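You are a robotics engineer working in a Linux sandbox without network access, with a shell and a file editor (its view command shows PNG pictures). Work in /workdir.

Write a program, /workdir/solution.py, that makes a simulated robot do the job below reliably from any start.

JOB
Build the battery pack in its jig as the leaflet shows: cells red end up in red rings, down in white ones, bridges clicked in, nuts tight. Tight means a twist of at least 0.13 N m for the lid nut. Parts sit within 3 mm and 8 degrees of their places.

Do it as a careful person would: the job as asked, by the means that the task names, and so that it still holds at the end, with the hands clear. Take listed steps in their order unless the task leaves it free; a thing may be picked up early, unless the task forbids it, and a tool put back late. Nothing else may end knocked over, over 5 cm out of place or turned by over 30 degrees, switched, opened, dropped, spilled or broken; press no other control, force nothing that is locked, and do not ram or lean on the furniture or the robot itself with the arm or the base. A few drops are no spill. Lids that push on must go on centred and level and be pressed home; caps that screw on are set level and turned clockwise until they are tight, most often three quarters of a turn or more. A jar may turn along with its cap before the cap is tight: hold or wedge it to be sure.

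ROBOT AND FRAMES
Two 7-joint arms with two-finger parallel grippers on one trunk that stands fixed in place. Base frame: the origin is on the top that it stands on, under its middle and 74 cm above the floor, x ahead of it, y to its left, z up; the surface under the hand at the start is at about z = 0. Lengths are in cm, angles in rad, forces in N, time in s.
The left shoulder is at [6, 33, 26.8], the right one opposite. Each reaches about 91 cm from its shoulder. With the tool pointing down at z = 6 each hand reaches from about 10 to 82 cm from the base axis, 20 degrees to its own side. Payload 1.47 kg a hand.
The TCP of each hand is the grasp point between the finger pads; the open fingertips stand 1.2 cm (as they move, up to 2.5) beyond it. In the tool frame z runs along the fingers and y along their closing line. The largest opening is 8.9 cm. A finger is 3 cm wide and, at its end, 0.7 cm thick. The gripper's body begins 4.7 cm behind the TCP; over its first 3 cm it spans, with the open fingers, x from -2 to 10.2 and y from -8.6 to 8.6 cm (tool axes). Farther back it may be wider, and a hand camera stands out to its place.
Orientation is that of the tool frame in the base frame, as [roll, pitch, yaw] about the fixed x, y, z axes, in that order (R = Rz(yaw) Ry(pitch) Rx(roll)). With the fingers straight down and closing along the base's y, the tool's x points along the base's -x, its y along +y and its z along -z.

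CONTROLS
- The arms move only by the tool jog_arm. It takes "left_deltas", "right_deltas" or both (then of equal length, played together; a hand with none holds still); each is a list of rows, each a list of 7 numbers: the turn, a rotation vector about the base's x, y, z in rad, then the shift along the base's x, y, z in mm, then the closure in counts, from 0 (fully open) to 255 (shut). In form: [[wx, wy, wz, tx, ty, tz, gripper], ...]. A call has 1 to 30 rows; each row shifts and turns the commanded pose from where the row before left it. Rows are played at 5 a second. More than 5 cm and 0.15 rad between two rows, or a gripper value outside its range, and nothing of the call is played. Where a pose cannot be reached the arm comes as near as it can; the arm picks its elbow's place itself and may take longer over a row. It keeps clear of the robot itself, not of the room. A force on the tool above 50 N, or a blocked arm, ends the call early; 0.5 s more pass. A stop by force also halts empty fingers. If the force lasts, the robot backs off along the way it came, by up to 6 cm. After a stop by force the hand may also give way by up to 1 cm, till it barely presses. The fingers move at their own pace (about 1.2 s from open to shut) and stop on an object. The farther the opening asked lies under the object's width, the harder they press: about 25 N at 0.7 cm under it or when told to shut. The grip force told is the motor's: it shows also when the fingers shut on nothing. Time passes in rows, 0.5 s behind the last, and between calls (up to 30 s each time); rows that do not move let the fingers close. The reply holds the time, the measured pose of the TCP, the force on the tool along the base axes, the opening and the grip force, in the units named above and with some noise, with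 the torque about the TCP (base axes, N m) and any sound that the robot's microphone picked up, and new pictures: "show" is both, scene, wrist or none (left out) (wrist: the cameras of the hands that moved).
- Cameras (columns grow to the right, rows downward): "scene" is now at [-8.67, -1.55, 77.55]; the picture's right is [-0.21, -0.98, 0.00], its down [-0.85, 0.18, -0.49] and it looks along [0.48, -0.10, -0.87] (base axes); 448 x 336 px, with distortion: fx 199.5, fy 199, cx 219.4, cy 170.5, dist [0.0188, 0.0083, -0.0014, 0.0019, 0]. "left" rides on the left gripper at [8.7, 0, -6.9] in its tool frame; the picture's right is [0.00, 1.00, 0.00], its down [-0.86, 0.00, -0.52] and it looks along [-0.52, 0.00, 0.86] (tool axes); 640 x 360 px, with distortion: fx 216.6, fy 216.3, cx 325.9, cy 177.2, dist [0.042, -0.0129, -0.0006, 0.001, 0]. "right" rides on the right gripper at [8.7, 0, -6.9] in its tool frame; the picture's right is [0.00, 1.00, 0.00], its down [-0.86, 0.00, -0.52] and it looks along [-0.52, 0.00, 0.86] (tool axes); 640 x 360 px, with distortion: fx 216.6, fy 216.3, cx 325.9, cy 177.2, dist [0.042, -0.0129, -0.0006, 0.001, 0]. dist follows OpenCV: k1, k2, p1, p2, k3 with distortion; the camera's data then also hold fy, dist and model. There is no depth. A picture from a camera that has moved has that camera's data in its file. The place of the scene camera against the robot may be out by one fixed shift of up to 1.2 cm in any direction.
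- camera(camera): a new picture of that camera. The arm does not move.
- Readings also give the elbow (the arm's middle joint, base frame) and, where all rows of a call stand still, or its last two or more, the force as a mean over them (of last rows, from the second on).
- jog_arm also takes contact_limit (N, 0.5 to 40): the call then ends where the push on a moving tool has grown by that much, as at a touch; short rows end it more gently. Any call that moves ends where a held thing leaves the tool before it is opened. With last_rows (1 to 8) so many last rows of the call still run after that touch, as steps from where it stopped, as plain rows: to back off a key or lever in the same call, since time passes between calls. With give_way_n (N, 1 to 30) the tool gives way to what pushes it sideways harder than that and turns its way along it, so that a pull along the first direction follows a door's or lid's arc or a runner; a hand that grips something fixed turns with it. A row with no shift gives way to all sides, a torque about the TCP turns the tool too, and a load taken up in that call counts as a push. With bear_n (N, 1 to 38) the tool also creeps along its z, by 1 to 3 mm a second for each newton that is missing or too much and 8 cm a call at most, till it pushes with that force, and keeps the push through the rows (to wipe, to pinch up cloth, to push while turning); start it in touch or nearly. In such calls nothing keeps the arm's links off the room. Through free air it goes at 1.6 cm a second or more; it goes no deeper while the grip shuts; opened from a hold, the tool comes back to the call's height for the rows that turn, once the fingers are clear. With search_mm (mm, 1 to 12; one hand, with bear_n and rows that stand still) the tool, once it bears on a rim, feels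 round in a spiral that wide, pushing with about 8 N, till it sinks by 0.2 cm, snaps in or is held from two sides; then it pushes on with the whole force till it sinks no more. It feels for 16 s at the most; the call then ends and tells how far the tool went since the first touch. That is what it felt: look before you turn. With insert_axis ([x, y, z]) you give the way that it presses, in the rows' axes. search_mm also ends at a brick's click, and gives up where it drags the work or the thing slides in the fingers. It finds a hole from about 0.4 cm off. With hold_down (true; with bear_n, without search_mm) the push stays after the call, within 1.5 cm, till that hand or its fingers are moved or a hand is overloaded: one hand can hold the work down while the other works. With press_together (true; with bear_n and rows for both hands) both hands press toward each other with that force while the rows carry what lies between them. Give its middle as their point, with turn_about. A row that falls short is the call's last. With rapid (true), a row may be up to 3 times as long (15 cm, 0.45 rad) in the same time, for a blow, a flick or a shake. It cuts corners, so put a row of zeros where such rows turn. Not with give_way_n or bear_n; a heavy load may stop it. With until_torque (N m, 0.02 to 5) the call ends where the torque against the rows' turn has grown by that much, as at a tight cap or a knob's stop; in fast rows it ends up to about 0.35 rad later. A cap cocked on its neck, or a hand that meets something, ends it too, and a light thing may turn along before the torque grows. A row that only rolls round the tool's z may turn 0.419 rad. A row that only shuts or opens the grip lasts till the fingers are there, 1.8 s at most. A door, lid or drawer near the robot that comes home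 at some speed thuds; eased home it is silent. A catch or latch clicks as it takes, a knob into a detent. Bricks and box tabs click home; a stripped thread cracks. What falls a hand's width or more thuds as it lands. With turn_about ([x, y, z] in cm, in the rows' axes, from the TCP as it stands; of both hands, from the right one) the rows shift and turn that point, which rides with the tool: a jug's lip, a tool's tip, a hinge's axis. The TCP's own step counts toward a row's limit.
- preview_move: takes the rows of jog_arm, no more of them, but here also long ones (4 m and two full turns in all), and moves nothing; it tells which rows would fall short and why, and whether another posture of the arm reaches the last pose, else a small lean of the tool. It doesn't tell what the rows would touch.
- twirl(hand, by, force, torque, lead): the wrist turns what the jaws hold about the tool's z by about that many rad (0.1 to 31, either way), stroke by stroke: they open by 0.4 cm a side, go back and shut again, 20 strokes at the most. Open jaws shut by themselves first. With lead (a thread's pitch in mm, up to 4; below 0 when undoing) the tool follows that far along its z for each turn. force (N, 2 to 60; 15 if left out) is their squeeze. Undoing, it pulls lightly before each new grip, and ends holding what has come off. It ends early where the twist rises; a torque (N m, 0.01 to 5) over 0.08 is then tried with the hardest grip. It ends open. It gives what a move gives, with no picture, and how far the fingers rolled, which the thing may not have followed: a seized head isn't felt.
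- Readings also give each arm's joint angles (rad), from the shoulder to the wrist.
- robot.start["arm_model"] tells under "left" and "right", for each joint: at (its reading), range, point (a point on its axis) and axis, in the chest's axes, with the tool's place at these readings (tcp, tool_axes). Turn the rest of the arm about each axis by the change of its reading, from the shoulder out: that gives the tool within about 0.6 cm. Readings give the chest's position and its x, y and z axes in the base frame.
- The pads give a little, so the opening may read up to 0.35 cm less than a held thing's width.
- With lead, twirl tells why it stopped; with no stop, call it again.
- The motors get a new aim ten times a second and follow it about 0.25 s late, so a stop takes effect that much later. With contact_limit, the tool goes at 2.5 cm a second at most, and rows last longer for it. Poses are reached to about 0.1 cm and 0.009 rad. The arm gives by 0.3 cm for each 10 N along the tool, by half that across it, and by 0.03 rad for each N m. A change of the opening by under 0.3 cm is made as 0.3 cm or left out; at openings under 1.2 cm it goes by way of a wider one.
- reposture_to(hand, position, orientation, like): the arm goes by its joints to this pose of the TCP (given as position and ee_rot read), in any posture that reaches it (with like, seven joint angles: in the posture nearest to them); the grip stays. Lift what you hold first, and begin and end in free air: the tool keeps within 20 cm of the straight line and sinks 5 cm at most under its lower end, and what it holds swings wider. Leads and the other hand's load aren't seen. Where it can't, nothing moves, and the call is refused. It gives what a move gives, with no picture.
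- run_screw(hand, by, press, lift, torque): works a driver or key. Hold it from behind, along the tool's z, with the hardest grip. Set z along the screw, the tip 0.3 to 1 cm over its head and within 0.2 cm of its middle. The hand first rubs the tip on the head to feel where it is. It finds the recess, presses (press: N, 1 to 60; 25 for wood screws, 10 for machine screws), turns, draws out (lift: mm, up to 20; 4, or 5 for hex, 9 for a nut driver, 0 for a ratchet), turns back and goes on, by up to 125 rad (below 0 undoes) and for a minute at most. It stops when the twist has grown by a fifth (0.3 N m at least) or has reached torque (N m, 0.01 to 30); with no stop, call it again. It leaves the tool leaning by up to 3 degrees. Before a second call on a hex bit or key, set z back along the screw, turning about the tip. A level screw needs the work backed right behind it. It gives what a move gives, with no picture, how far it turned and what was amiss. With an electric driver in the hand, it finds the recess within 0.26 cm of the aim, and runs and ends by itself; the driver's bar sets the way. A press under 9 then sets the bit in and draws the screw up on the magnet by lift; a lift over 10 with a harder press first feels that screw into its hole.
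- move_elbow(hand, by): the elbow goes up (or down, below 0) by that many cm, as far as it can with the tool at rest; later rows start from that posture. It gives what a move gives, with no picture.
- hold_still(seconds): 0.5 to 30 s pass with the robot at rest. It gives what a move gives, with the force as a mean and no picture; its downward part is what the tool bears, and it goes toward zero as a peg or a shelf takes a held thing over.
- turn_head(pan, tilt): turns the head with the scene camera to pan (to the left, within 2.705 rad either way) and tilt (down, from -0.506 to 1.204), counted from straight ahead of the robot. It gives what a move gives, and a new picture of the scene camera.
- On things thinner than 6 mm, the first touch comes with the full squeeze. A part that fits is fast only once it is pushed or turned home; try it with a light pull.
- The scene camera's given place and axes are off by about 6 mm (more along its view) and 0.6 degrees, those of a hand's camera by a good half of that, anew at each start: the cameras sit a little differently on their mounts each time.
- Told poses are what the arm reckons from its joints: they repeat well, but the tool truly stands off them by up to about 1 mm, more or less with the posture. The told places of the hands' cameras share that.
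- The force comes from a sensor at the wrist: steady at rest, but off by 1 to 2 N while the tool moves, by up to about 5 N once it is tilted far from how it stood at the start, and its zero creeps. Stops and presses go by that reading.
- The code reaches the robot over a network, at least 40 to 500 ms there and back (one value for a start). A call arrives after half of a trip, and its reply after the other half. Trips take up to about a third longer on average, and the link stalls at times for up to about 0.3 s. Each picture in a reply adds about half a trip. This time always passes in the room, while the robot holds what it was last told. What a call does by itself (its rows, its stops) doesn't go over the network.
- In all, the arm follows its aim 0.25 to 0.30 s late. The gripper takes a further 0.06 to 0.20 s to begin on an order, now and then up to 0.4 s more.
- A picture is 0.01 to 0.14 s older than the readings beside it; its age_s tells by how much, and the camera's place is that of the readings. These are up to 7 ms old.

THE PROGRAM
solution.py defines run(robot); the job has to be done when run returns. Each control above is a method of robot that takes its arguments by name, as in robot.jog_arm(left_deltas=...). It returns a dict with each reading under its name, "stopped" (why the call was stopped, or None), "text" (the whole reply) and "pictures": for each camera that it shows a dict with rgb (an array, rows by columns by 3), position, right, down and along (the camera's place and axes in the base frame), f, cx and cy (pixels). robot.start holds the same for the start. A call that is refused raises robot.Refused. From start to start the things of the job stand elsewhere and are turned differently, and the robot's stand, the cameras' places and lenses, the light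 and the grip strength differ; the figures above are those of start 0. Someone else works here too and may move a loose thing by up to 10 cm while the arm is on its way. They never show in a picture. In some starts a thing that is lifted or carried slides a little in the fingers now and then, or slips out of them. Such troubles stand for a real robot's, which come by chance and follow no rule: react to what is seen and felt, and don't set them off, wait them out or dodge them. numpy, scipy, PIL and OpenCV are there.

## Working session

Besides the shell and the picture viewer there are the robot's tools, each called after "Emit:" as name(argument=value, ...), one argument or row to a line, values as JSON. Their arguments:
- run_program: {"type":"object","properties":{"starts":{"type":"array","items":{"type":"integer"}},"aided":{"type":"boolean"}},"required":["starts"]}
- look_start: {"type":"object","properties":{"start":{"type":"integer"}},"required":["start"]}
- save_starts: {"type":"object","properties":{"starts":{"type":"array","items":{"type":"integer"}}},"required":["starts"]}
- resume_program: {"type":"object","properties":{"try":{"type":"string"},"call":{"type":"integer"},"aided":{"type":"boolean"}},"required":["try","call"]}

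Start 0 reads:
clock: 0.0
left_position: [40.88, 21.7, 30.83]
left_ee_rot: [-3.141, 0.0, -3.14]
left_ft_force: [0.0, 0.0, 0.0]
left_moment: [0.0, 0.0, 0.0]
left_gripper_width: 8.89
left_gripper_force: 0.1
left_joint angles: [0.653, -0.4, -0.281, 2.185, -0.11, 1.344, -2.723]
left_elbow: [1.49, 38.31, 55.81]
right_position: [37.59, -11.23, 32.42]
right_ee_rot: [-3.142, 0.002, -3.14]
right_ft_force: [0.0, 0.0, 0.0]
right_moment: [0.0, 0.0, 0.0]
right_gripper_width: 8.89
right_gripper_force: 0.0
right_joint angles: [0.834, -0.333, -0.194, 2.094, -0.065, 1.374, -2.478]
right_elbow: [3.6, -37.2, 56.2]
chest position: [0.0, 0.0, 26.81]
chest axes: [[1.0, 0.0004, 0.0], [-0.0004, 1.0, 0.0], [0.0, 0.0, 1.0]]
head pan, tilt: [-0.208, 1.056]
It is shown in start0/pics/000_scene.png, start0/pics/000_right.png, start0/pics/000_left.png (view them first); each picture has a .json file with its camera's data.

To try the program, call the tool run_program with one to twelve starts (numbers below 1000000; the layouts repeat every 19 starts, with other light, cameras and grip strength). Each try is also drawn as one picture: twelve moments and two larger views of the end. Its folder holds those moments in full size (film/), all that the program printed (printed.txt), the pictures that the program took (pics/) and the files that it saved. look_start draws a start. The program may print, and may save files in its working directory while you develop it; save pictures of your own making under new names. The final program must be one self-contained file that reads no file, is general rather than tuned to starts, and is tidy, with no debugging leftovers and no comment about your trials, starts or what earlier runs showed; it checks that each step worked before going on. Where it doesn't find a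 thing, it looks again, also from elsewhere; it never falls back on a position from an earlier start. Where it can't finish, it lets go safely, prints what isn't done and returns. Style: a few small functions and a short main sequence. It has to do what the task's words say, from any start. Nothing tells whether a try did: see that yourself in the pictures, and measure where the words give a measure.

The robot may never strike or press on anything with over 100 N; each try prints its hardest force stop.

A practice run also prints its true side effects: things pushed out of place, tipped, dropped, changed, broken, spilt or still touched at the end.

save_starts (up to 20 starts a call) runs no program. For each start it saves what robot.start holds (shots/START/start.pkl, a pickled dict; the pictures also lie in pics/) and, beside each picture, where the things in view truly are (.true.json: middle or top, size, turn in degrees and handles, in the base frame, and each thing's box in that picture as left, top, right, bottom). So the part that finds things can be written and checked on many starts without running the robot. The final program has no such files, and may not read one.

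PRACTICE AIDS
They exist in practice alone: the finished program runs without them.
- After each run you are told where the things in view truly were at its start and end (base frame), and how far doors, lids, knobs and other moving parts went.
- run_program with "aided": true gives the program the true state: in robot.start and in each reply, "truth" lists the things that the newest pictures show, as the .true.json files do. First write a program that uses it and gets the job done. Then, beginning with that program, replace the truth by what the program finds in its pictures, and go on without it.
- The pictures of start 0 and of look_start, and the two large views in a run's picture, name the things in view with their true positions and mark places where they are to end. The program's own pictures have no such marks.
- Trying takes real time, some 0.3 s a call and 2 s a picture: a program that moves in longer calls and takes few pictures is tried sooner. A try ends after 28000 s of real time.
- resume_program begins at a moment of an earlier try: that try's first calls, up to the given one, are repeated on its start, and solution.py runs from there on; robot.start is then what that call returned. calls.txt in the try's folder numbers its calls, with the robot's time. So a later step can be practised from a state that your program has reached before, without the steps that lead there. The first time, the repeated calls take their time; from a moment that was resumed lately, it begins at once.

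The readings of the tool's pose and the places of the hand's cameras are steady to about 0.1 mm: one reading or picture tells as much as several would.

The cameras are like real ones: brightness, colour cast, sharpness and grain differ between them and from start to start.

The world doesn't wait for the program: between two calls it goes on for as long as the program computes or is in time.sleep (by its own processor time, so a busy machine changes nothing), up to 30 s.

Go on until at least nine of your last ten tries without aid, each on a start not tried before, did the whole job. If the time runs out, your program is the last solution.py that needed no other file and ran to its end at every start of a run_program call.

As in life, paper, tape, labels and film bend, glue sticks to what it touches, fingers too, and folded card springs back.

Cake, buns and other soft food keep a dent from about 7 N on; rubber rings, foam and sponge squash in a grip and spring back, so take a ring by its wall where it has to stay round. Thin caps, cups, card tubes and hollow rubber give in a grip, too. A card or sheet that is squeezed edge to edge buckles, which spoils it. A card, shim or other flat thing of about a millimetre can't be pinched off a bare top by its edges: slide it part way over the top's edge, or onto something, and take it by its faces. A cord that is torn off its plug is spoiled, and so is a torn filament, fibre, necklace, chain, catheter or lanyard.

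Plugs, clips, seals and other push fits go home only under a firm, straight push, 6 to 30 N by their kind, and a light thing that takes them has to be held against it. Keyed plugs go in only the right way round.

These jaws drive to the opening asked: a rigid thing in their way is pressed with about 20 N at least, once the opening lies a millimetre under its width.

```bash
cd /workdir; ls -laR . | head -50; cat start0/pics/*.json; nproc; free -g; python3 -c "import cv2, numpy, scipy; print(cv2.__version__, numpy.__version__, scipy.__version__)"
```

```text
.:
total 16
drwxr-xr-x  4 agent agent 4096 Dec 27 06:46 .
drwxr-xr-x 22 root  root  4096 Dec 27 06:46 ..
drwxr-xr-x  2 agent agent 4096 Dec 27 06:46 pics
drwxr-xr-x  3 agent agent 4096 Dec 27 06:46 start0

./pics:
total 8
drwxr-xr-x 2 agent agent 4096 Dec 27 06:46 .
drwxr-xr-x 4 agent agent 4096 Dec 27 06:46 ..

./start0:
total 12
drwxr-xr-x 3 agent agent 4096 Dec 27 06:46 .
drwxr-xr-x 4 agent agent 4096 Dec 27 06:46 ..
drwxr-xr-x 2 agent agent 4096 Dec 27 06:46 pics

./start0/pics:
total 940
drwxr-xr-x 2 agent agent   4096 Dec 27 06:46 .
drwxr-xr-x 3 agent agent   4096 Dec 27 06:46 ..
-rw-r--r-- 1 agent agent    270 Jan  1  1970 000_left.json
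-rw-r--r-- 1 agent agent 378006 Jan  1  1970 000_left.png
-rw-r--r-- 1 agent agent    270 Jan  1  1970 000_right.json
-rw-r--r-- 1 agent agent 357491 Jan  1  1970 000_right.png
-rw-r--r-- 1 agent agent    274 Jan  1  1970 000_scene.json
-rw-r--r-- 1 agent agent 200684 Jan  1  1970 000_scene.png
{"position": [32.38, 21.67, 37.71], "right": [-0.0022, 1.0, -0.0012], "down": [0.8558, 0.0025, 0.5174], "along": [0.5174, 0.0001, -0.8558], "f": 216.6, "cx": 325.9, "cy": 177.2, "fy": 216.3, "dist": [0.042, -0.0129, -0.0006, 0.001, 0], "model": "radial", "age_s": 0.031}{"position": [28.89, -11.3, 39.36], "right": [-0.0013, 1.0, -0.0002], "down": [0.8548, 0.0013, 0.5188], "along": [0.5188, 0.0005, -0.8548], "f": 216.6, "cx": 325.9, "cy": 177.2, "fy": 216.3, "dist": [0.042, -0.0129, -0.0006, 0.001, 0], "model": "radial", "age_s": 0.045}{"position": [-8.67, -1.55, 77.55], "right": [-0.2051, -0.9787, 0.0], "down": [-0.8516, 0.1785, -0.4928], "along": [0.4824, -0.1011, -0.8701], "f": 199.5, "cx": 219.4, "cy": 170.5, "fy": 199.0, "dist": [0.0188, 0.0083, -0.0014, 0.0019, 0], "model": "radial", "age_s": 0.025}2
               total        used        free      shared  buff/cache   available
Mem:               3           0           3           0           0           3
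Swap:              0           0           0
4.12.0 2.3.5 1.16.1
```

View /workdir/start0/pics/000_scene.png

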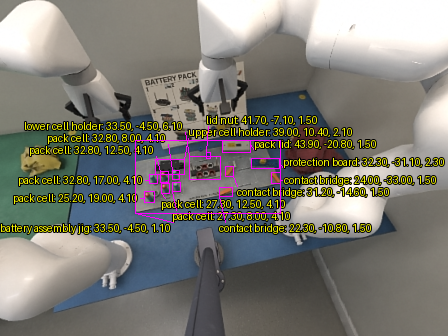

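View /workdir/start0/pics/000_right.png

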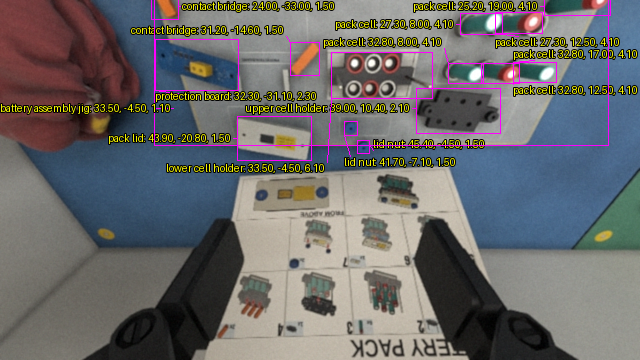

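View /workdir/start0/pics/000_left.png

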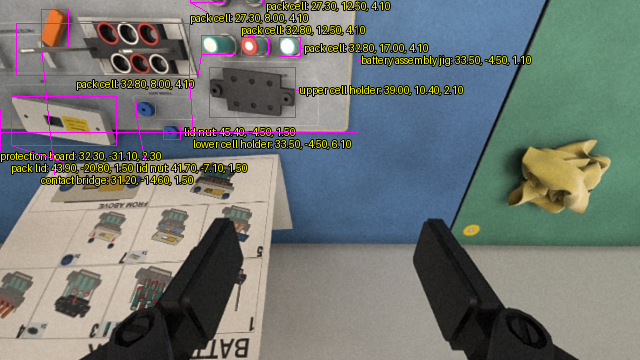

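Emit:
save_starts(
  starts=[0,1,2,3,4,5,6,7,8,9,10,11,12,13,14,15,16,17,18],
)

```text
shots/0: start.pkl, pics/000_scene.true.json, pics/000_right.true.json, pics/000_left.true.json
shots/1: start.pkl, pics/000_scene.true.json, pics/000_right.true.json, pics/000_left.true.json
shots/2: start.pkl, pics/000_scene.true.json, pics/000_right.true.json, pics/000_left.true.json
shots/3: start.pkl, pics/000_scene.true.json, pics/000_right.true.json, pics/000_left.true.json
shots/4: start.pkl, pics/000_scene.true.json, pics/000_right.true.json, pics/000_left.true.json
shots/5: start.pkl, pics/000_scene.true.json, pics/000_right.true.json, pics/000_left.true.json
shots/6: start.pkl, pics/000_scene.true.json, pics/000_right.true.json, pics/000_left.true.json
shots/7: start.pkl, pics/000_scene.true.json, pics/000_right.true.json, pics/000_left.true.json
shots/8: start.pkl, pics/000_scene.true.json, pics/000_right.true.json, pics/000_left.true.json
shots/9: start.pkl, pics/000_scene.true.json, pics/000_right.true.json, pics/000_left.true.json
shots/10: start.pkl, pics/000_scene.true.json, pics/000_right.true.json, pics/000_left.true.json
shots/11: start.pkl, pics/000_scene.true.json, pics/000_right.true.json, pics/000_left.true.json
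shots/12: start.pkl, pics/000_scene.true.json, pics/000_right.true.json, pics/000_left.true.json
shots/13: start.pkl, pics/000_scene.true.json, pics/000_right.true.json, pics/000_left.true.json
shots/14: start.pkl, pics/000_scene.true.json, pics/000_right.true.json, pics/000_left.true.json
shots/15: start.pkl, pics/000_scene.true.json, pics/000_right.true.json, pics/000_left.true.json
shots/16: start.pkl, pics/000_scene.true.json, pics/000_right.true.json, pics/000_left.true.json
shots/17: start.pkl, pics/000_scene.true.json, pics/000_right.true.json, pics/000_left.true.json
shots/18: start.pkl, pics/000_scene.true.json, pics/000_right.true.json, pics/000_left.true.json
```

```bash
cd /workdir; ls shots/0/pics; cat shots/0/pics/000_scene.true.json; echo; python3 -c "
import pickle
d=pickle.load(open('shots/0/start.pkl','rb'))
for k,v in d.items():
    if k=='pictures':
        for c,p in v.items(): print(c,{a:(b if a!='rgb' else b.shape) for a,b in p.items()})
    else: print(k,':',v)
"
```

```text
000_left.json
000_left.png
000_left.true.json
000_right.json
000_right.png
000_right.true.json
000_scene.json
000_scene.png
000_scene.true.json
{"time_s": 0.0, "things": [{"name": "pack cell", "centre": [25.2, 19.0, 4.1], "size": [1.8, 1.8, 6.5], "yaw": 61.0, "tilt": 0, "foot_top_z": [0.8, 7.3], "box": [144, 191, 154, 202]}, {"name": "pack cell", "centre": [27.3, 12.5, 4.1], "size": [1.8, 1.8, 6.5], "yaw": -90.0, "tilt": 0, "foot_top_z": [0.8, 7.3], "box": [161, 183, 169, 193]}, {"name": "pack cell", "centre": [27.3, 8.0, 4.1], "size": [1.8, 1.8, 6.5], "yaw": -90.0, "tilt": 180, "foot_top_z": [0.8, 7.3], "box": [172, 182, 180, 191]}, {"name": "pack cell", "centre": [32.8, 17.0, 4.1], "size": [1.8, 1.8, 6.5], "yaw": -90.0, "tilt": 180, "foot_top_z": [0.8, 7.3], "box": [149, 174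, 157, 183]}, {"name": "pack cell", "centre": [32.8, 12.5, 4.1], "size": [1.8, 1.8, 6.5], "yaw": -90.0, "tilt": 0, "foot_top_z": [0.8, 7.3], "box": [160, 171, 168, 182]}, {"name": "pack cell", "centre": [32.8, 8.0, 4.1], "size": [1.8, 1.8, 6.5], "yaw": -90.0, "tilt": 180, "foot_top_z": [0.8, 7.3], "box": [172, 170, 179, 179]}, {"name": "upper cell holder", "centre": [39.0, 10.4, 2.1], "size": [12.8, 6.1, 2.5], "yaw": 84.0, "tilt": 0, "foot_top_z": [0.8, 3.3], "box": [155, 159, 184, 174]}, {"name": "protection board", "centre": [32.3, -31.1, 2.3], "size": [12.2, 4.0, 2.2], "yaw": 76.0, "tilt": 6, "foot_top_z": [0.5, 4.2], "box": [251, 158, 279, 168]}, {"name": "pack lid", "centre": [43.9, -20.8, 1.5], "size": [12.6, 5.6, 1.4], "yaw": -101.0, "tilt": 0, "foot_top_z": [0.8, 2.2], "box": [222, 140, 250, 152]}, {"name": "contact bridge", "centre": [31.2, -14.6, 1.5], "size": [1.4, 5.0, 1.4], "yaw": -136.0, "tilt": 0, "foot_top_z": [0.8, 2.2], "box": [225, 166, 233, 176]}, {"name": "contact bridge", "centre": [22.3, -10.8, 1.5], "size": [1.4, 5.0, 1.4], "yaw": -168.0, "tilt": 0, "foot_top_z": [0.8, 2.2], "box": [219, 187, 232, 196]}, {"name": "contact bridge", "centre": [24.0, -33.0, 1.5], "size": [1.4, 5.0, 1.4], "yaw": -73.0, "tilt": 0, "foot_top_z": [0.8, 2.2], "box": [271, 172, 280, 183]}, {"name": "lid nut", "centre": [45.4, -4.5, 1.5], "size": [2.2, 2.2, 1.3], "yaw": -10.0, "tilt": 0, "foot_top_z": [0.8, 2.1]}, {"name": "lid nut", "centre": [41.7, -7.1, 1.5], "size": [2.2, 2.2, 1.3], "yaw": -90.0, "tilt": 0, "foot_top_z": [0.8, 2.1], "box": [206, 152, 210, 158]}, {"name": "lower cell holder", "centre": [33.5, -4.5, 6.1], "size": [12.4, 6.1, 10.7], "yaw": -90.0, "tilt": 0, "foot_top_z": [0.8, 11.5], "box": [189, 156, 220, 179]}, {"name": "battery assembly jig", "centre":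 [33.5, -4.5, 1.1], "size": [60.0, 24.0, 2.2], "yaw": -90.0, "tilt": 0, "foot_top_z": [0.0, 2.2], "box": [135, 140, 280, 213]}]}
stopped : None
text : clock: 0.0
left_position: [40.88, 21.7, 30.83]
left_ee_rot: [-3.141, 0.0, -3.14]
left_ft_force: [0.0, 0.0, 0.0]
left_moment: [0.0, 0.0, 0.0]
left_gripper_width: 8.89
left_gripper_force: 0.1
left_joint angles: [0.653, -0.4, -0.281, 2.185, -0.11, 1.344, -2.723]
left_elbow: [1.49, 38.31, 55.81]
right_position: [37.59, -11.23, 32.42]
right_ee_rot: [-3.142, 0.002, -3.14]
right_ft_force: [0.0, 0.0, 0.0]
right_moment: [0.0, 0.0, 0.0]
right_gripper_width: 8.89
right_gripper_force: 0.0
right_joint angles: [0.834, -0.333, -0.194, 2.094, -0.065, 1.374, -2.478]
right_elbow: [3.6, -37.2, 56.2]
chest position: [0.0, 0.0, 26.81]
chest axes: [[1.0, 0.0004, 0.0], [-0.0004, 1.0, 0.0], [0.0, 0.0, 1.0]]
head pan, tilt: [-0.208, 1.056]
clock : 0.0
left_position : [40.88, 21.7, 30.83]
left_ee_rot : [-3.141, 0.0, -3.14]
left_ft_force : [0.0, 0.0, 0.0]
left_moment : [0.0, 0.0, 0.0]
left_gripper_width : 8.89
left_gripper_force : 0.1
left_joint angles : [0.653, -0.4, -0.281, 2.185, -0.11, 1.344, -2.723]
left_elbow : [1.49, 38.31, 55.81]
right_position : [37.59, -11.23, 32.42]
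right_ee_rot : [-3.142, 0.002, -3.14]
right_ft_force : [0.0, 0.0, 0.0]
right_moment : [0.0, 0.0, 0.0]
right_gripper_width : 8.89
right_gripper_force : 0.0
right_joint angles : [0.834, -0.333, -0.194, 2.094, -0.065, 1.374, -2.478]
right_elbow : [3.6, -37.2, 56.2]
chest position : [0.0, 0.0, 26.81]
chest axes : [[1.0, 0.0004, 0.0], [-0.0004, 1.0, 0.0], [0.0, 0.0, 1.0]]
head pan, tilt : [-0.208, 1.056]
scene {'position': array([-8.67, -1.55, 77.55]), 'right': array([-0.2051, -0.9787,  0.    ]), 'down': array([-0.8516,  0.1785, -0.4928]), 'along': array([ 0.4824, -0.1011, -0.8701]), 'f': 199.5, 'cx': 219.4, 'cy': 170.5, 'fy': 199.0, 'dist': array([ 0.0188,  0.0083, -0.0014,  0.0019,  0.    ]), 'model': 'radial', 'age_s': 0.025, 'rgb': (336, 448, 3)}
right {'position': array([ 28.89, -11.3 ,  39.36]), 'right': array([-1.3e-03,  1.0e+00, -2.0e-04]), 'down': array([0.8548, 0.0013, 0.5188]), 'along': array([ 5.188e-01,  5.000e-04, -8.548e-01]), 'f': 216.6, 'cx': 325.9, 'cy': 177.2, 'fy': 216.3, 'dist': array([ 0.042 , -0.0129, -0.0006,  0.001 ,  0.    ]), 'model': 'radial', 'age_s': 0.045, 'rgb': (360, 640, 3)}
left {'position': array([32.38, 21.67, 37.71]), 'right': array([-0.0022,  1.    , -0.0012]), 'down': array([0.8558, 0.0025, 0.5174]), 'along': array([ 5.174e-01,  1.000e-04, -8.558e-01]), 'f': 216.6, 'cx': 325.9, 'cy': 177.2, 'fy': 216.3, 'dist': array([ 0.042 , -0.0129, -0.0006,  0.001 ,  0.    ]), 'model': 'radial', 'age_s': 0.031, 'rgb': (360, 640, 3)}
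arm_model : {'left': {'at': [0.65345, -0.39916, -0.28152, 2.18498, -0.1103, 1.34338, -2.72202], 'range': [[-3.05433, 3.05433], [-2.02458, 2.05949], [-3.05433, 3.05433], [-0.05236, 3.15905], [-3.05433, 3.05433], [-1.65806, 3.10669], [-3.05433, 3.05433]], 'point': [[6.0, 33.0, 0.0], [6.0, 33.0, 0.0], [-3.04, 39.92, 27.0], [1.53, 38.26, 28.96], [33.96, 24.79, 28.73], [33.96, 24.79, 28.73], [40.9, 21.69, 19.03]], 'axis': [[0.0, 0.0, -1.0], [0.608, 0.7939, 0.0], [0.3086, -0.2363, -0.9214], [0.3808, 0.9183, -0.108], [-0.8902, 0.3956, 0.2258], [0.406, 0.9139, -0.0008], [0.0007, 0.0006, 1.0]], 'slides': [False, False, False, False, False, False, False], 'tcp': [40.89, 21.69, 4.05], 'tool_axes': [[-1.0, -0.0016, 0.0007], [-0.0016, 1.0, -0.0006], [-0.0007, -0.0006, -1.0]]}, 'right': {'at': [0.83409, -0.33266, -0.19321, 2.0937, -0.0644, 1.37375, -2.47854], 'range': [[-3.05433, 3.05433], [-2.02458, 2.05949], [-3.05433, 3.05433], [-0.05236, 3.15905], [-3.05433, 3.05433], [-1.65806, 3.10669], [-3.05433, 3.05433]], 'point': [[6.0, -33.0, 0.0], [6.0, -33.0, 0.0], [-0.43, -40.09, 27.7], [3.59, -37.16, 29.38], [31.55, -15.92, 30.31], [31.55, -15.92, 30.31], [37.54, -11.24, 20.62]], 'axis': [[0.0, 0.0, 1.0], [-0.7407, 0.6718, 0.0], [-0.2193, -0.2419, 0.9452], [-0.605, 0.7938, 0.0627], [0.7727, 0.6043, -0.1945], [-0.6161, 0.7877, -0.0005], [0.0013, 0.0004, -1.0]], 'slides': [False, False, False, False, False, False, False], 'tcp': [37.56, -11.23, 5.64], 'tool_axes': [[-1.0, -0.0007, -0.0013], [-0.0007, 1.0, 0.0004], [0.0013, 0.0004, -1.0]]}}
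```

```bash
cd /workdir; python3 -c "
import json
for s in range(19):
    th={}
    for c in ['scene','left','right']:
        for t in json.load(open(f'shots/{s}/pics/000_{c}.true.json'))['things']:
            th[(t['name'],tuple(t['centre']))]=t
    import pickle
    d=pickle.load(open(f'shots/{s}/start.pkl','rb'))
    print('== start',s, d['left_position'], d['right_position'], d['left_ee_rot'], d['right_ee_rot'], d['head pan, tilt'], d['chest position'])
    for k,t in sorted(th.items()):
        print('  ',t['name'][:14].ljust(14),t['centre'],t['size'],t['yaw'],t['tilt'],t['foot_top_z'])
" > truth_all.txt; head -90 truth_all.txt; grep -E '==|jig' truth_all.txt
```

```text
== start 0 [40.88, 21.7, 30.83] [37.59, -11.23, 32.42] [-3.141, 0.0, -3.14] [-3.142, 0.002, -3.14] [-0.208, 1.056] [0.0, 0.0, 26.81]
   battery assemb [33.5, -4.5, 1.1] [60.0, 24.0, 2.2] -90.0 0 [0.0, 2.2]
   contact bridge [22.3, -10.8, 1.5] [1.4, 5.0, 1.4] -168.0 0 [0.8, 2.2]
   contact bridge [24.0, -33.0, 1.5] [1.4, 5.0, 1.4] -73.0 0 [0.8, 2.2]
   contact bridge [31.2, -14.6, 1.5] [1.4, 5.0, 1.4] -136.0 0 [0.8, 2.2]
   lid nut        [41.7, -7.1, 1.5] [2.2, 2.2, 1.3] -90.0 0 [0.8, 2.1]
   lid nut        [45.4, -4.5, 1.5] [2.2, 2.2, 1.3] -10.0 0 [0.8, 2.1]
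   lower cell hol [33.5, -4.5, 6.1] [12.4, 6.1, 10.7] -90.0 0 [0.8, 11.5]
   pack cell      [25.2, 19.0, 4.1] [1.8, 1.8, 6.5] 61.0 0 [0.8, 7.3]
   pack cell      [27.3, 8.0, 4.1] [1.8, 1.8, 6.5] -90.0 180 [0.8, 7.3]
   pack cell      [27.3, 12.5, 4.1] [1.8, 1.8, 6.5] -90.0 0 [0.8, 7.3]
   pack cell      [32.8, 8.0, 4.1] [1.8, 1.8, 6.5] -90.0 180 [0.8, 7.3]
   pack cell      [32.8, 12.5, 4.1] [1.8, 1.8, 6.5] -90.0 0 [0.8, 7.3]
   pack cell      [32.8, 17.0, 4.1] [1.8, 1.8, 6.5] -90.0 180 [0.8, 7.3]
   pack lid       [43.9, -20.8, 1.5] [12.6, 5.6, 1.4] -101.0 0 [0.8, 2.2]
   protection boa [32.3, -31.1, 2.3] [12.2, 4.0, 2.2] 76.0 6 [0.5, 4.2]
   upper cell hol [39.0, 10.4, 2.1] [12.8, 6.1, 2.5] 84.0 0 [0.8, 3.3]
== start 1 [43.06, 16.97, 27.37] [43.21, -16.63, 29.6] [-3.141, 0.0, 3.142] [-3.141, 0.0, 3.142] [-0.415, 0.998] [0.01, -0.01, 26.8]
   battery pack l [60.4, -14.7, 13.3] [42.0, 19.3, 26.5] -87.0 0 [0.0, 26.5]
   contact bridge [7.5, -14.4, 0.7] [1.4, 5.0, 1.4] -129.0 0 [0.0, 1.4]
   contact bridge [23.5, -17.4, 1.5] [1.4, 5.0, 1.4] 42.0 0 [0.8, 2.2]
   contact bridge [29.1, -35.0, 1.5] [1.4, 5.0, 1.4] -28.0 0 [0.8, 2.2]
   lid nut        [42.9, -6.2, 1.5] [2.2, 2.2, 1.3] 158.0 0 [0.8, 2.1]
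   lid nut        [44.2, -15.9, 1.5] [2.2, 2.2, 1.3] 116.0 0 [0.8, 2.1]
   lower cell hol [33.5, -9.5, 6.1] [12.4, 6.1, 10.7] -90.0 0 [0.8, 11.5]
   pack cell      [22.2, 15.3, 4.1] [1.8, 1.8, 6.5] 105.0 0 [0.8, 7.3]
   pack cell      [27.3, 3.0, 4.1] [1.8, 1.8, 6.5] -90.0 180 [0.8, 7.3]
   pack cell      [27.3, 7.5, 4.1] [1.8, 1.8, 6.5] -90.0 0 [0.8, 7.3]
   pack cell      [32.8, 3.0, 4.1] [1.8, 1.8, 6.5] -90.0 180 [0.8, 7.3]
   pack cell      [32.8, 7.5, 4.1] [1.8, 1.8, 6.5] -90.0 0 [0.8, 7.3]
   pack cell      [32.8, 12.0, 4.1] [1.8, 1.8, 6.5] -90.0 180 [0.8, 7.3]
   pack lid       [42.1, -33.9, 1.5] [12.6, 5.6, 1.4] -96.0 0 [0.8, 2.2]
   protection boa [34.3, -26.5, 2.9] [12.2, 4.0, 2.2] -90.0 0 [1.8, 4.0]
   upper cell hol [43.7, 16.8, 2.1] [12.8, 6.1, 2.5] -175.0 0 [0.8, 3.3]
== start 2 [40.75, 21.92, 28.22] [37.64, -10.71, 30.37] [-3.142, 0.0, -3.141] [3.141, 0.0, 3.142] [-0.058, 1.063] [0.02, -0.0, 26.77]
   battery pack l [55.8, -6.2, 13.3] [42.0, 19.3, 26.5] -97.0 0 [0.0, 26.5]
   contact bridge [8.8, -13.7, 0.7] [1.4, 5.0, 1.4] 134.0 0 [0.0, 1.4]
   contact bridge [19.9, -22.8, 1.5] [1.4, 5.0, 1.4] -166.0 0 [0.8, 2.2]
   contact bridge [24.4, -37.0, 1.5] [1.4, 5.0, 1.4] 77.0 0 [0.8, 2.2]
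   lid nut        [34.6, -1.2, 1.5] [2.2, 2.2, 1.3] -77.0 0 [0.8, 2.1]
   lid nut        [35.1, -16.2, 1.5] [2.2, 2.2, 1.3] -151.0 0 [0.8, 2.1]
   lower cell hol [28.5, -9.5, 6.1] [12.4, 6.1, 10.7] -90.0 0 [0.8, 11.5]
   pack cell      [19.0, 24.9, 0.9] [1.8, 1.8, 6.5] 0.0 90 [-0.4, 2.2]
   pack cell      [22.3, 3.0, 4.1] [1.8, 1.8, 6.5] -90.0 180 [0.8, 7.3]
   pack cell      [22.3, 7.5, 4.1] [1.8, 1.8, 6.5] -90.0 0 [0.8, 7.3]
   pack cell      [27.8, 3.0, 4.1] [1.8, 1.8, 6.5] -90.0 180 [0.8, 7.3]
   pack cell      [27.8, 7.5, 4.1] [1.8, 1.8, 6.5] -90.0 0 [0.8, 7.3]
   pack cell      [27.8, 12.0, 4.1] [1.8, 1.8, 6.5] -90.0 180 [0.8, 7.3]
   pack lid       [36.5, -26.5, 1.5] [12.6, 5.6, 1.4] -90.0 0 [0.8, 2.2]
   protection boa [29.5, -38.3, 1.9] [12.2, 4.0, 2.2] 93.0 0 [0.8, 3.0]
   upper cell hol [37.4, 18.3, 2.1] [12.8, 6.1, 2.5] -98.0 0 [0.8, 3.3]
== start 3 [40.66, 22.09, 25.45] [44.55, -12.55, 27.91] [-3.142, 0.0, 3.141] [3.141, 0.0, 3.141] [-0.101, 1.154] [-0.01, 0.02, 26.82]
   battery pack l [54.5, -1.7, 13.3] [42.0, 19.3, 26.5] -85.0 0 [0.0, 26.5]
   contact bridge [17.4, -11.5, 1.3] [1.4, 5.0, 1.4] -87.0 9 [0.2, 2.4]
   contact bridge [21.8, -29.3, 1.5] [1.4, 5.0, 1.4] -16.0 0 [0.8, 2.2]
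   contact bridge [22.4, -1.5, 1.5] [1.4, 5.0, 1.4] 27.0 0 [0.8, 2.2]
   lid nut        [34.3, -2.7, 1.5] [2.2, 2.2, 1.3] 159.0 0 [0.8, 2.1]
   lid nut        [38.1, -11.2, 1.5] [2.2, 2.2, 1.3] -26.0 0 [0.8, 2.1]
   lower cell hol [28.5, -4.5, 6.1] [12.4, 6.1, 10.7] -90.0 0 [0.8, 11.5]
   pack cell      [11.5, 19.0, 0.9] [1.8, 1.8, 6.5] 89.0 90 [-0.3, 2.1]
   pack cell      [22.3, 8.0, 4.1] [1.8, 1.8, 6.5] -90.0 180 [0.8, 7.3]
   pack cell      [22.3, 12.5, 4.1] [1.8, 1.8, 6.5] -90.0 0 [0.8, 7.3]
   pack cell      [27.8, 8.0, 4.1] [1.8, 1.8, 6.5] -90.0 180 [0.8, 7.3]
   pack cell      [27.8, 12.5, 4.1] [1.8, 1.8, 6.5] -90.0 0 [0.8, 7.3]
   pack cell      [27.8, 17.0, 4.1] [1.8, 1.8, 6.5] -90.0 180 [0.8, 7.3]
   pack lid       [36.5, -30.9, 1.4] [12.6, 5.6, 1.4] -91.0 1 [0.5, 2.2]
   protection boa [29.0, -20.2, 2.5] [12.2, 4.0, 2.2] 15.0 18 [0.8, 4.2]
   upper cell hol [33.8, 16.3, 2.1] [12.8, 6.1, 2.5] 87.0 0 [0.8, 3.3]
== start 4 [36.51, 44.49, 31.62] [38.97, 3.89, 34.93] [3.141, 0.0, 3.142] [3.141, 0.0, 3.141] [0.269, 1.126] [-0.0, -0.01, 26.78]
   battery pack l [57.3, 3.8, 13.3] [42.0, 19.3, 26.5] -88.0 0 [0.0, 26.5]
   contact bridge [15.7, -19.3, 1.2] [1.4, 5.0, 1.4] 122.0 13 [-0.1, 2.4]
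   contact bridge [16.0, -4.0, 1.2] [1.4, 5.0, 1.4] -138.0 36 [-0.3, 2.7]
   contact bridge [19.6, 2.9, 1.5] [1.4, 5.0, 1.4] 178.0 0 [0.8, 2.2]
   lid nut        [34.8, -0.7, 1.5] [2.2, 2.2, 1.3] 75.0 0 [0.8, 2.1]
   lid nut        [34.9, 8.4, 1.5] [2.2, 2.2, 1.3] 149.0 0 [0.8, 2.1]
   lower cell hol [28.5, 5.5, 6.1] [12.4, 6.1, 10.7] -90.0 0 [0.8, 11.5]
   pack cell      [21.8, 30.5, 4.1] [1.8, 1.8, 6.5] -81.0 0 [0.8, 7.3]
   pack cell      [22.3, 18.0, 4.1] [1.8, 1.8, 6.5] -90.0 180 [0.8, 7.3]
   pack cell      [22.3, 22.5, 4.1] [1.8, 1.8, 6.5] -90.0 0 [0.8, 7.3]
   pack cell      [27.8, 18.0, 4.1] [1.8, 1.8, 6.5] -90.0 180 [0.8, 7.3]
   pack cell      [27.8, 22.5, 4.1] [1.8, 1.8, 6.5] -90.0 0 [0.8, 7.3]
   pack cell      [27.8, 27.0, 4.1] [1.8, 1.8, 6.5] -90.0 180 [0.8, 7.3]
   pack lid       [36.5, -11.5, 1.5] [12.6, 5.6, 1.4] -90.0 0 [0.8, 2.2]
   protection boa [29.3, -11.5, 2.9] [12.2, 4.0, 2.2] -90.0 0 [1.8, 4.0]
   upper cell hol [35.7, 23.5, 2.1] [12.8, 6.1, 2.5] -90.0 0 [0.8, 3.3]
== start 5 [42.62, 18.07, 26.52] [36.95, -12.96, 33.07] [-3.142, -0.002, -3.14] [-3.142, 0.0, -3.141] [-0.065, 1.051] [0.0, -0.0, 26.8]
   battery pack l [61.7, 0.6, 13.3] [42.0, 19.3, 26.5] -88.0 0 [0.0, 26.5]
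   contact bridge [24.4, -16.9, 1.5] [1.4, 5.0, 1.4] -84.0 0 [0.8, 2.2]
   contact bridge [24.5, -10.6, 1.5] [1.4, 5.0, 1.4] 74.0 0 [0.8, 2.2]
   contact bridge [25.9, -21.6, 1.5] [1.4, 5.0, 1.4] -100.0 0 [0.8, 2.2]
== start 0 [40.88, 21.7, 30.83] [37.59, -11.23, 32.42] [-3.141, 0.0, -3.14] [-3.142, 0.002, -3.14] [-0.208, 1.056] [0.0, 0.0, 26.81]
== start 1 [43.06, 16.97, 27.37] [43.21, -16.63, 29.6] [-3.141, 0.0, 3.142] [-3.141, 0.0, 3.142] [-0.415, 0.998] [0.01, -0.01, 26.8]
== start 2 [40.75, 21.92, 28.22] [37.64, -10.71, 30.37] [-3.142, 0.0, -3.141] [3.141, 0.0, 3.142] [-0.058, 1.063] [0.02, -0.0, 26.77]
== start 3 [40.66, 22.09, 25.45] [44.55, -12.55, 27.91] [-3.142, 0.0, 3.141] [3.141, 0.0, 3.141] [-0.101, 1.154] [-0.01, 0.02, 26.82]
== start 4 [36.51, 44.49, 31.62] [38.97, 3.89, 34.93] [3.141, 0.0, 3.142] [3.141, 0.0, 3.141] [0.269, 1.126] [-0.0, -0.01, 26.78]
== start 5 [42.62, 18.07, 26.52] [36.95, -12.96, 33.07] [-3.142, -0.002, -3.14] [-3.142, 0.0, -3.141] [-0.065, 1.051] [0.0, -0.0, 26.8]
== start 6 [38.03, 9.34, 33.11] [35.58, -16.44, 33.29] [-3.142, 0.0, -3.141] [3.141, 0.0, 3.142] [-0.337, 1.082] [-0.02, -0.01, 26.79]
== start 7 [43.53, 47.04, 27.09] [46.27, 0.46, 33.27] [-3.138, 0.0, -3.137] [3.142, 0.0, -3.14] [0.051, 1.098] [0.0, 0.0, 26.78]
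== start 8 [43.77, 14.99, 27.34] [42.55, -18.2, 25.45] [3.141, 0.0, -3.14] [-3.141, 0.002, -3.142] [-0.227, 1.063] [0.0, -0.0, 26.81]
== start 9 [34.29, 18.97, 35.68] [44.53, -12.57, 26.9] [3.141, 0.0, -3.141] [-3.141, 0.0, -3.142] [-0.003, 1.203] [0.0, -0.01, 26.8]
== start 10 [39.02, 24.75, 32.3] [38.81, -4.98, 35.68] [3.14, 0.0, -3.141] [-3.141, 0.0, -3.14] [-0.047, 1.157] [0.02, -0.0, 26.79]
== start 11 [37.28, 27.45, 35.48] [54.0, -7.07, 27.17] [-3.14, -0.002, -3.14] [-3.142, 0.0, -3.142] [0.047, 1.115] [0.01, 0.0, 26.8]
== start 12 [37.33, 11.88, 31.94] [34.91, -17.78, 33.32] [-3.137, -0.004, -3.138] [3.14, 0.0, 3.142] [-0.175, 1.147] [0.02, -0.01, 26.8]
== start 13 [40.62, 22.19, 29.22] [42.7, -17.94, 27.39] [-3.141, 0.004, 3.14] [3.141, 0.0, 3.141] [-0.206, 1.114] [-0.0, -0.0, 26.8]
== start 14 [37.43, 27.23, 31.97] [37.76, -10.42, 33.98] [-3.142, 0.0, -3.142] [-3.142, 0.0, 3.142] [-0.126, 1.075] [-0.01, 0.02, 26.8]
== start 15 [43.77, 15.06, 25.59] [42.03, -19.38, 28.74] [-3.14, 0.0, -3.14] [-3.141, 0.0, -3.142] [-0.176, 1.079] [0.01, -0.0, 26.81]
== start 16 [40.46, 36.74, 28.77] [38.99, 3.63, 30.73] [-3.141, 0.002, -3.14] [-3.141, 0.0, -3.142] [0.054, 1.148] [0.02, 0.01, 26.82]
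== start 17 [41.23, 21.01, 31.23] [41.9, -19.66, 30.06] [3.142, 0.0, -3.14] [3.141, 0.002, 3.14] [-0.079, 1.107] [-0.01, -0.01, 26.8]
== start 18 [36.14, 28.93, 32.1] [46.22, -2.49, 30.26] [-3.14, 0.0, -3.14] [3.141, 0.0, -3.141] [0.056, 1.101] [-0.0, 0.01, 26.82]
```

```bash
cd /workdir; mkdir -p v; python3 -c "
import cv2,numpy as np
ims=[cv2.imread(f'shots/{s}/pics/000_scene.png') for s in range(12)]
print([i.shape for i in ims])
rows=[np.hstack(ims[i*4:i*4+4]) for i in range(3)]
cv2.imwrite('v/a.png',np.vstack(rows))
im=cv2.imread('shots/0/pics/000_right.png')
cv2.imwrite('v/b.png',cv2.resize(im,None,fx=3,fy=3,interpolation=cv2.INTER_CUBIC))
"
```

```text
[(336, 448, 3), (336, 448, 3), (336, 448, 3), (336, 448, 3), (336, 448, 3), (336, 448, 3), (336, 448, 3), (336, 448, 3), (336, 448, 3), (336, 448, 3), (336, 448, 3), (336, 448, 3)]
```

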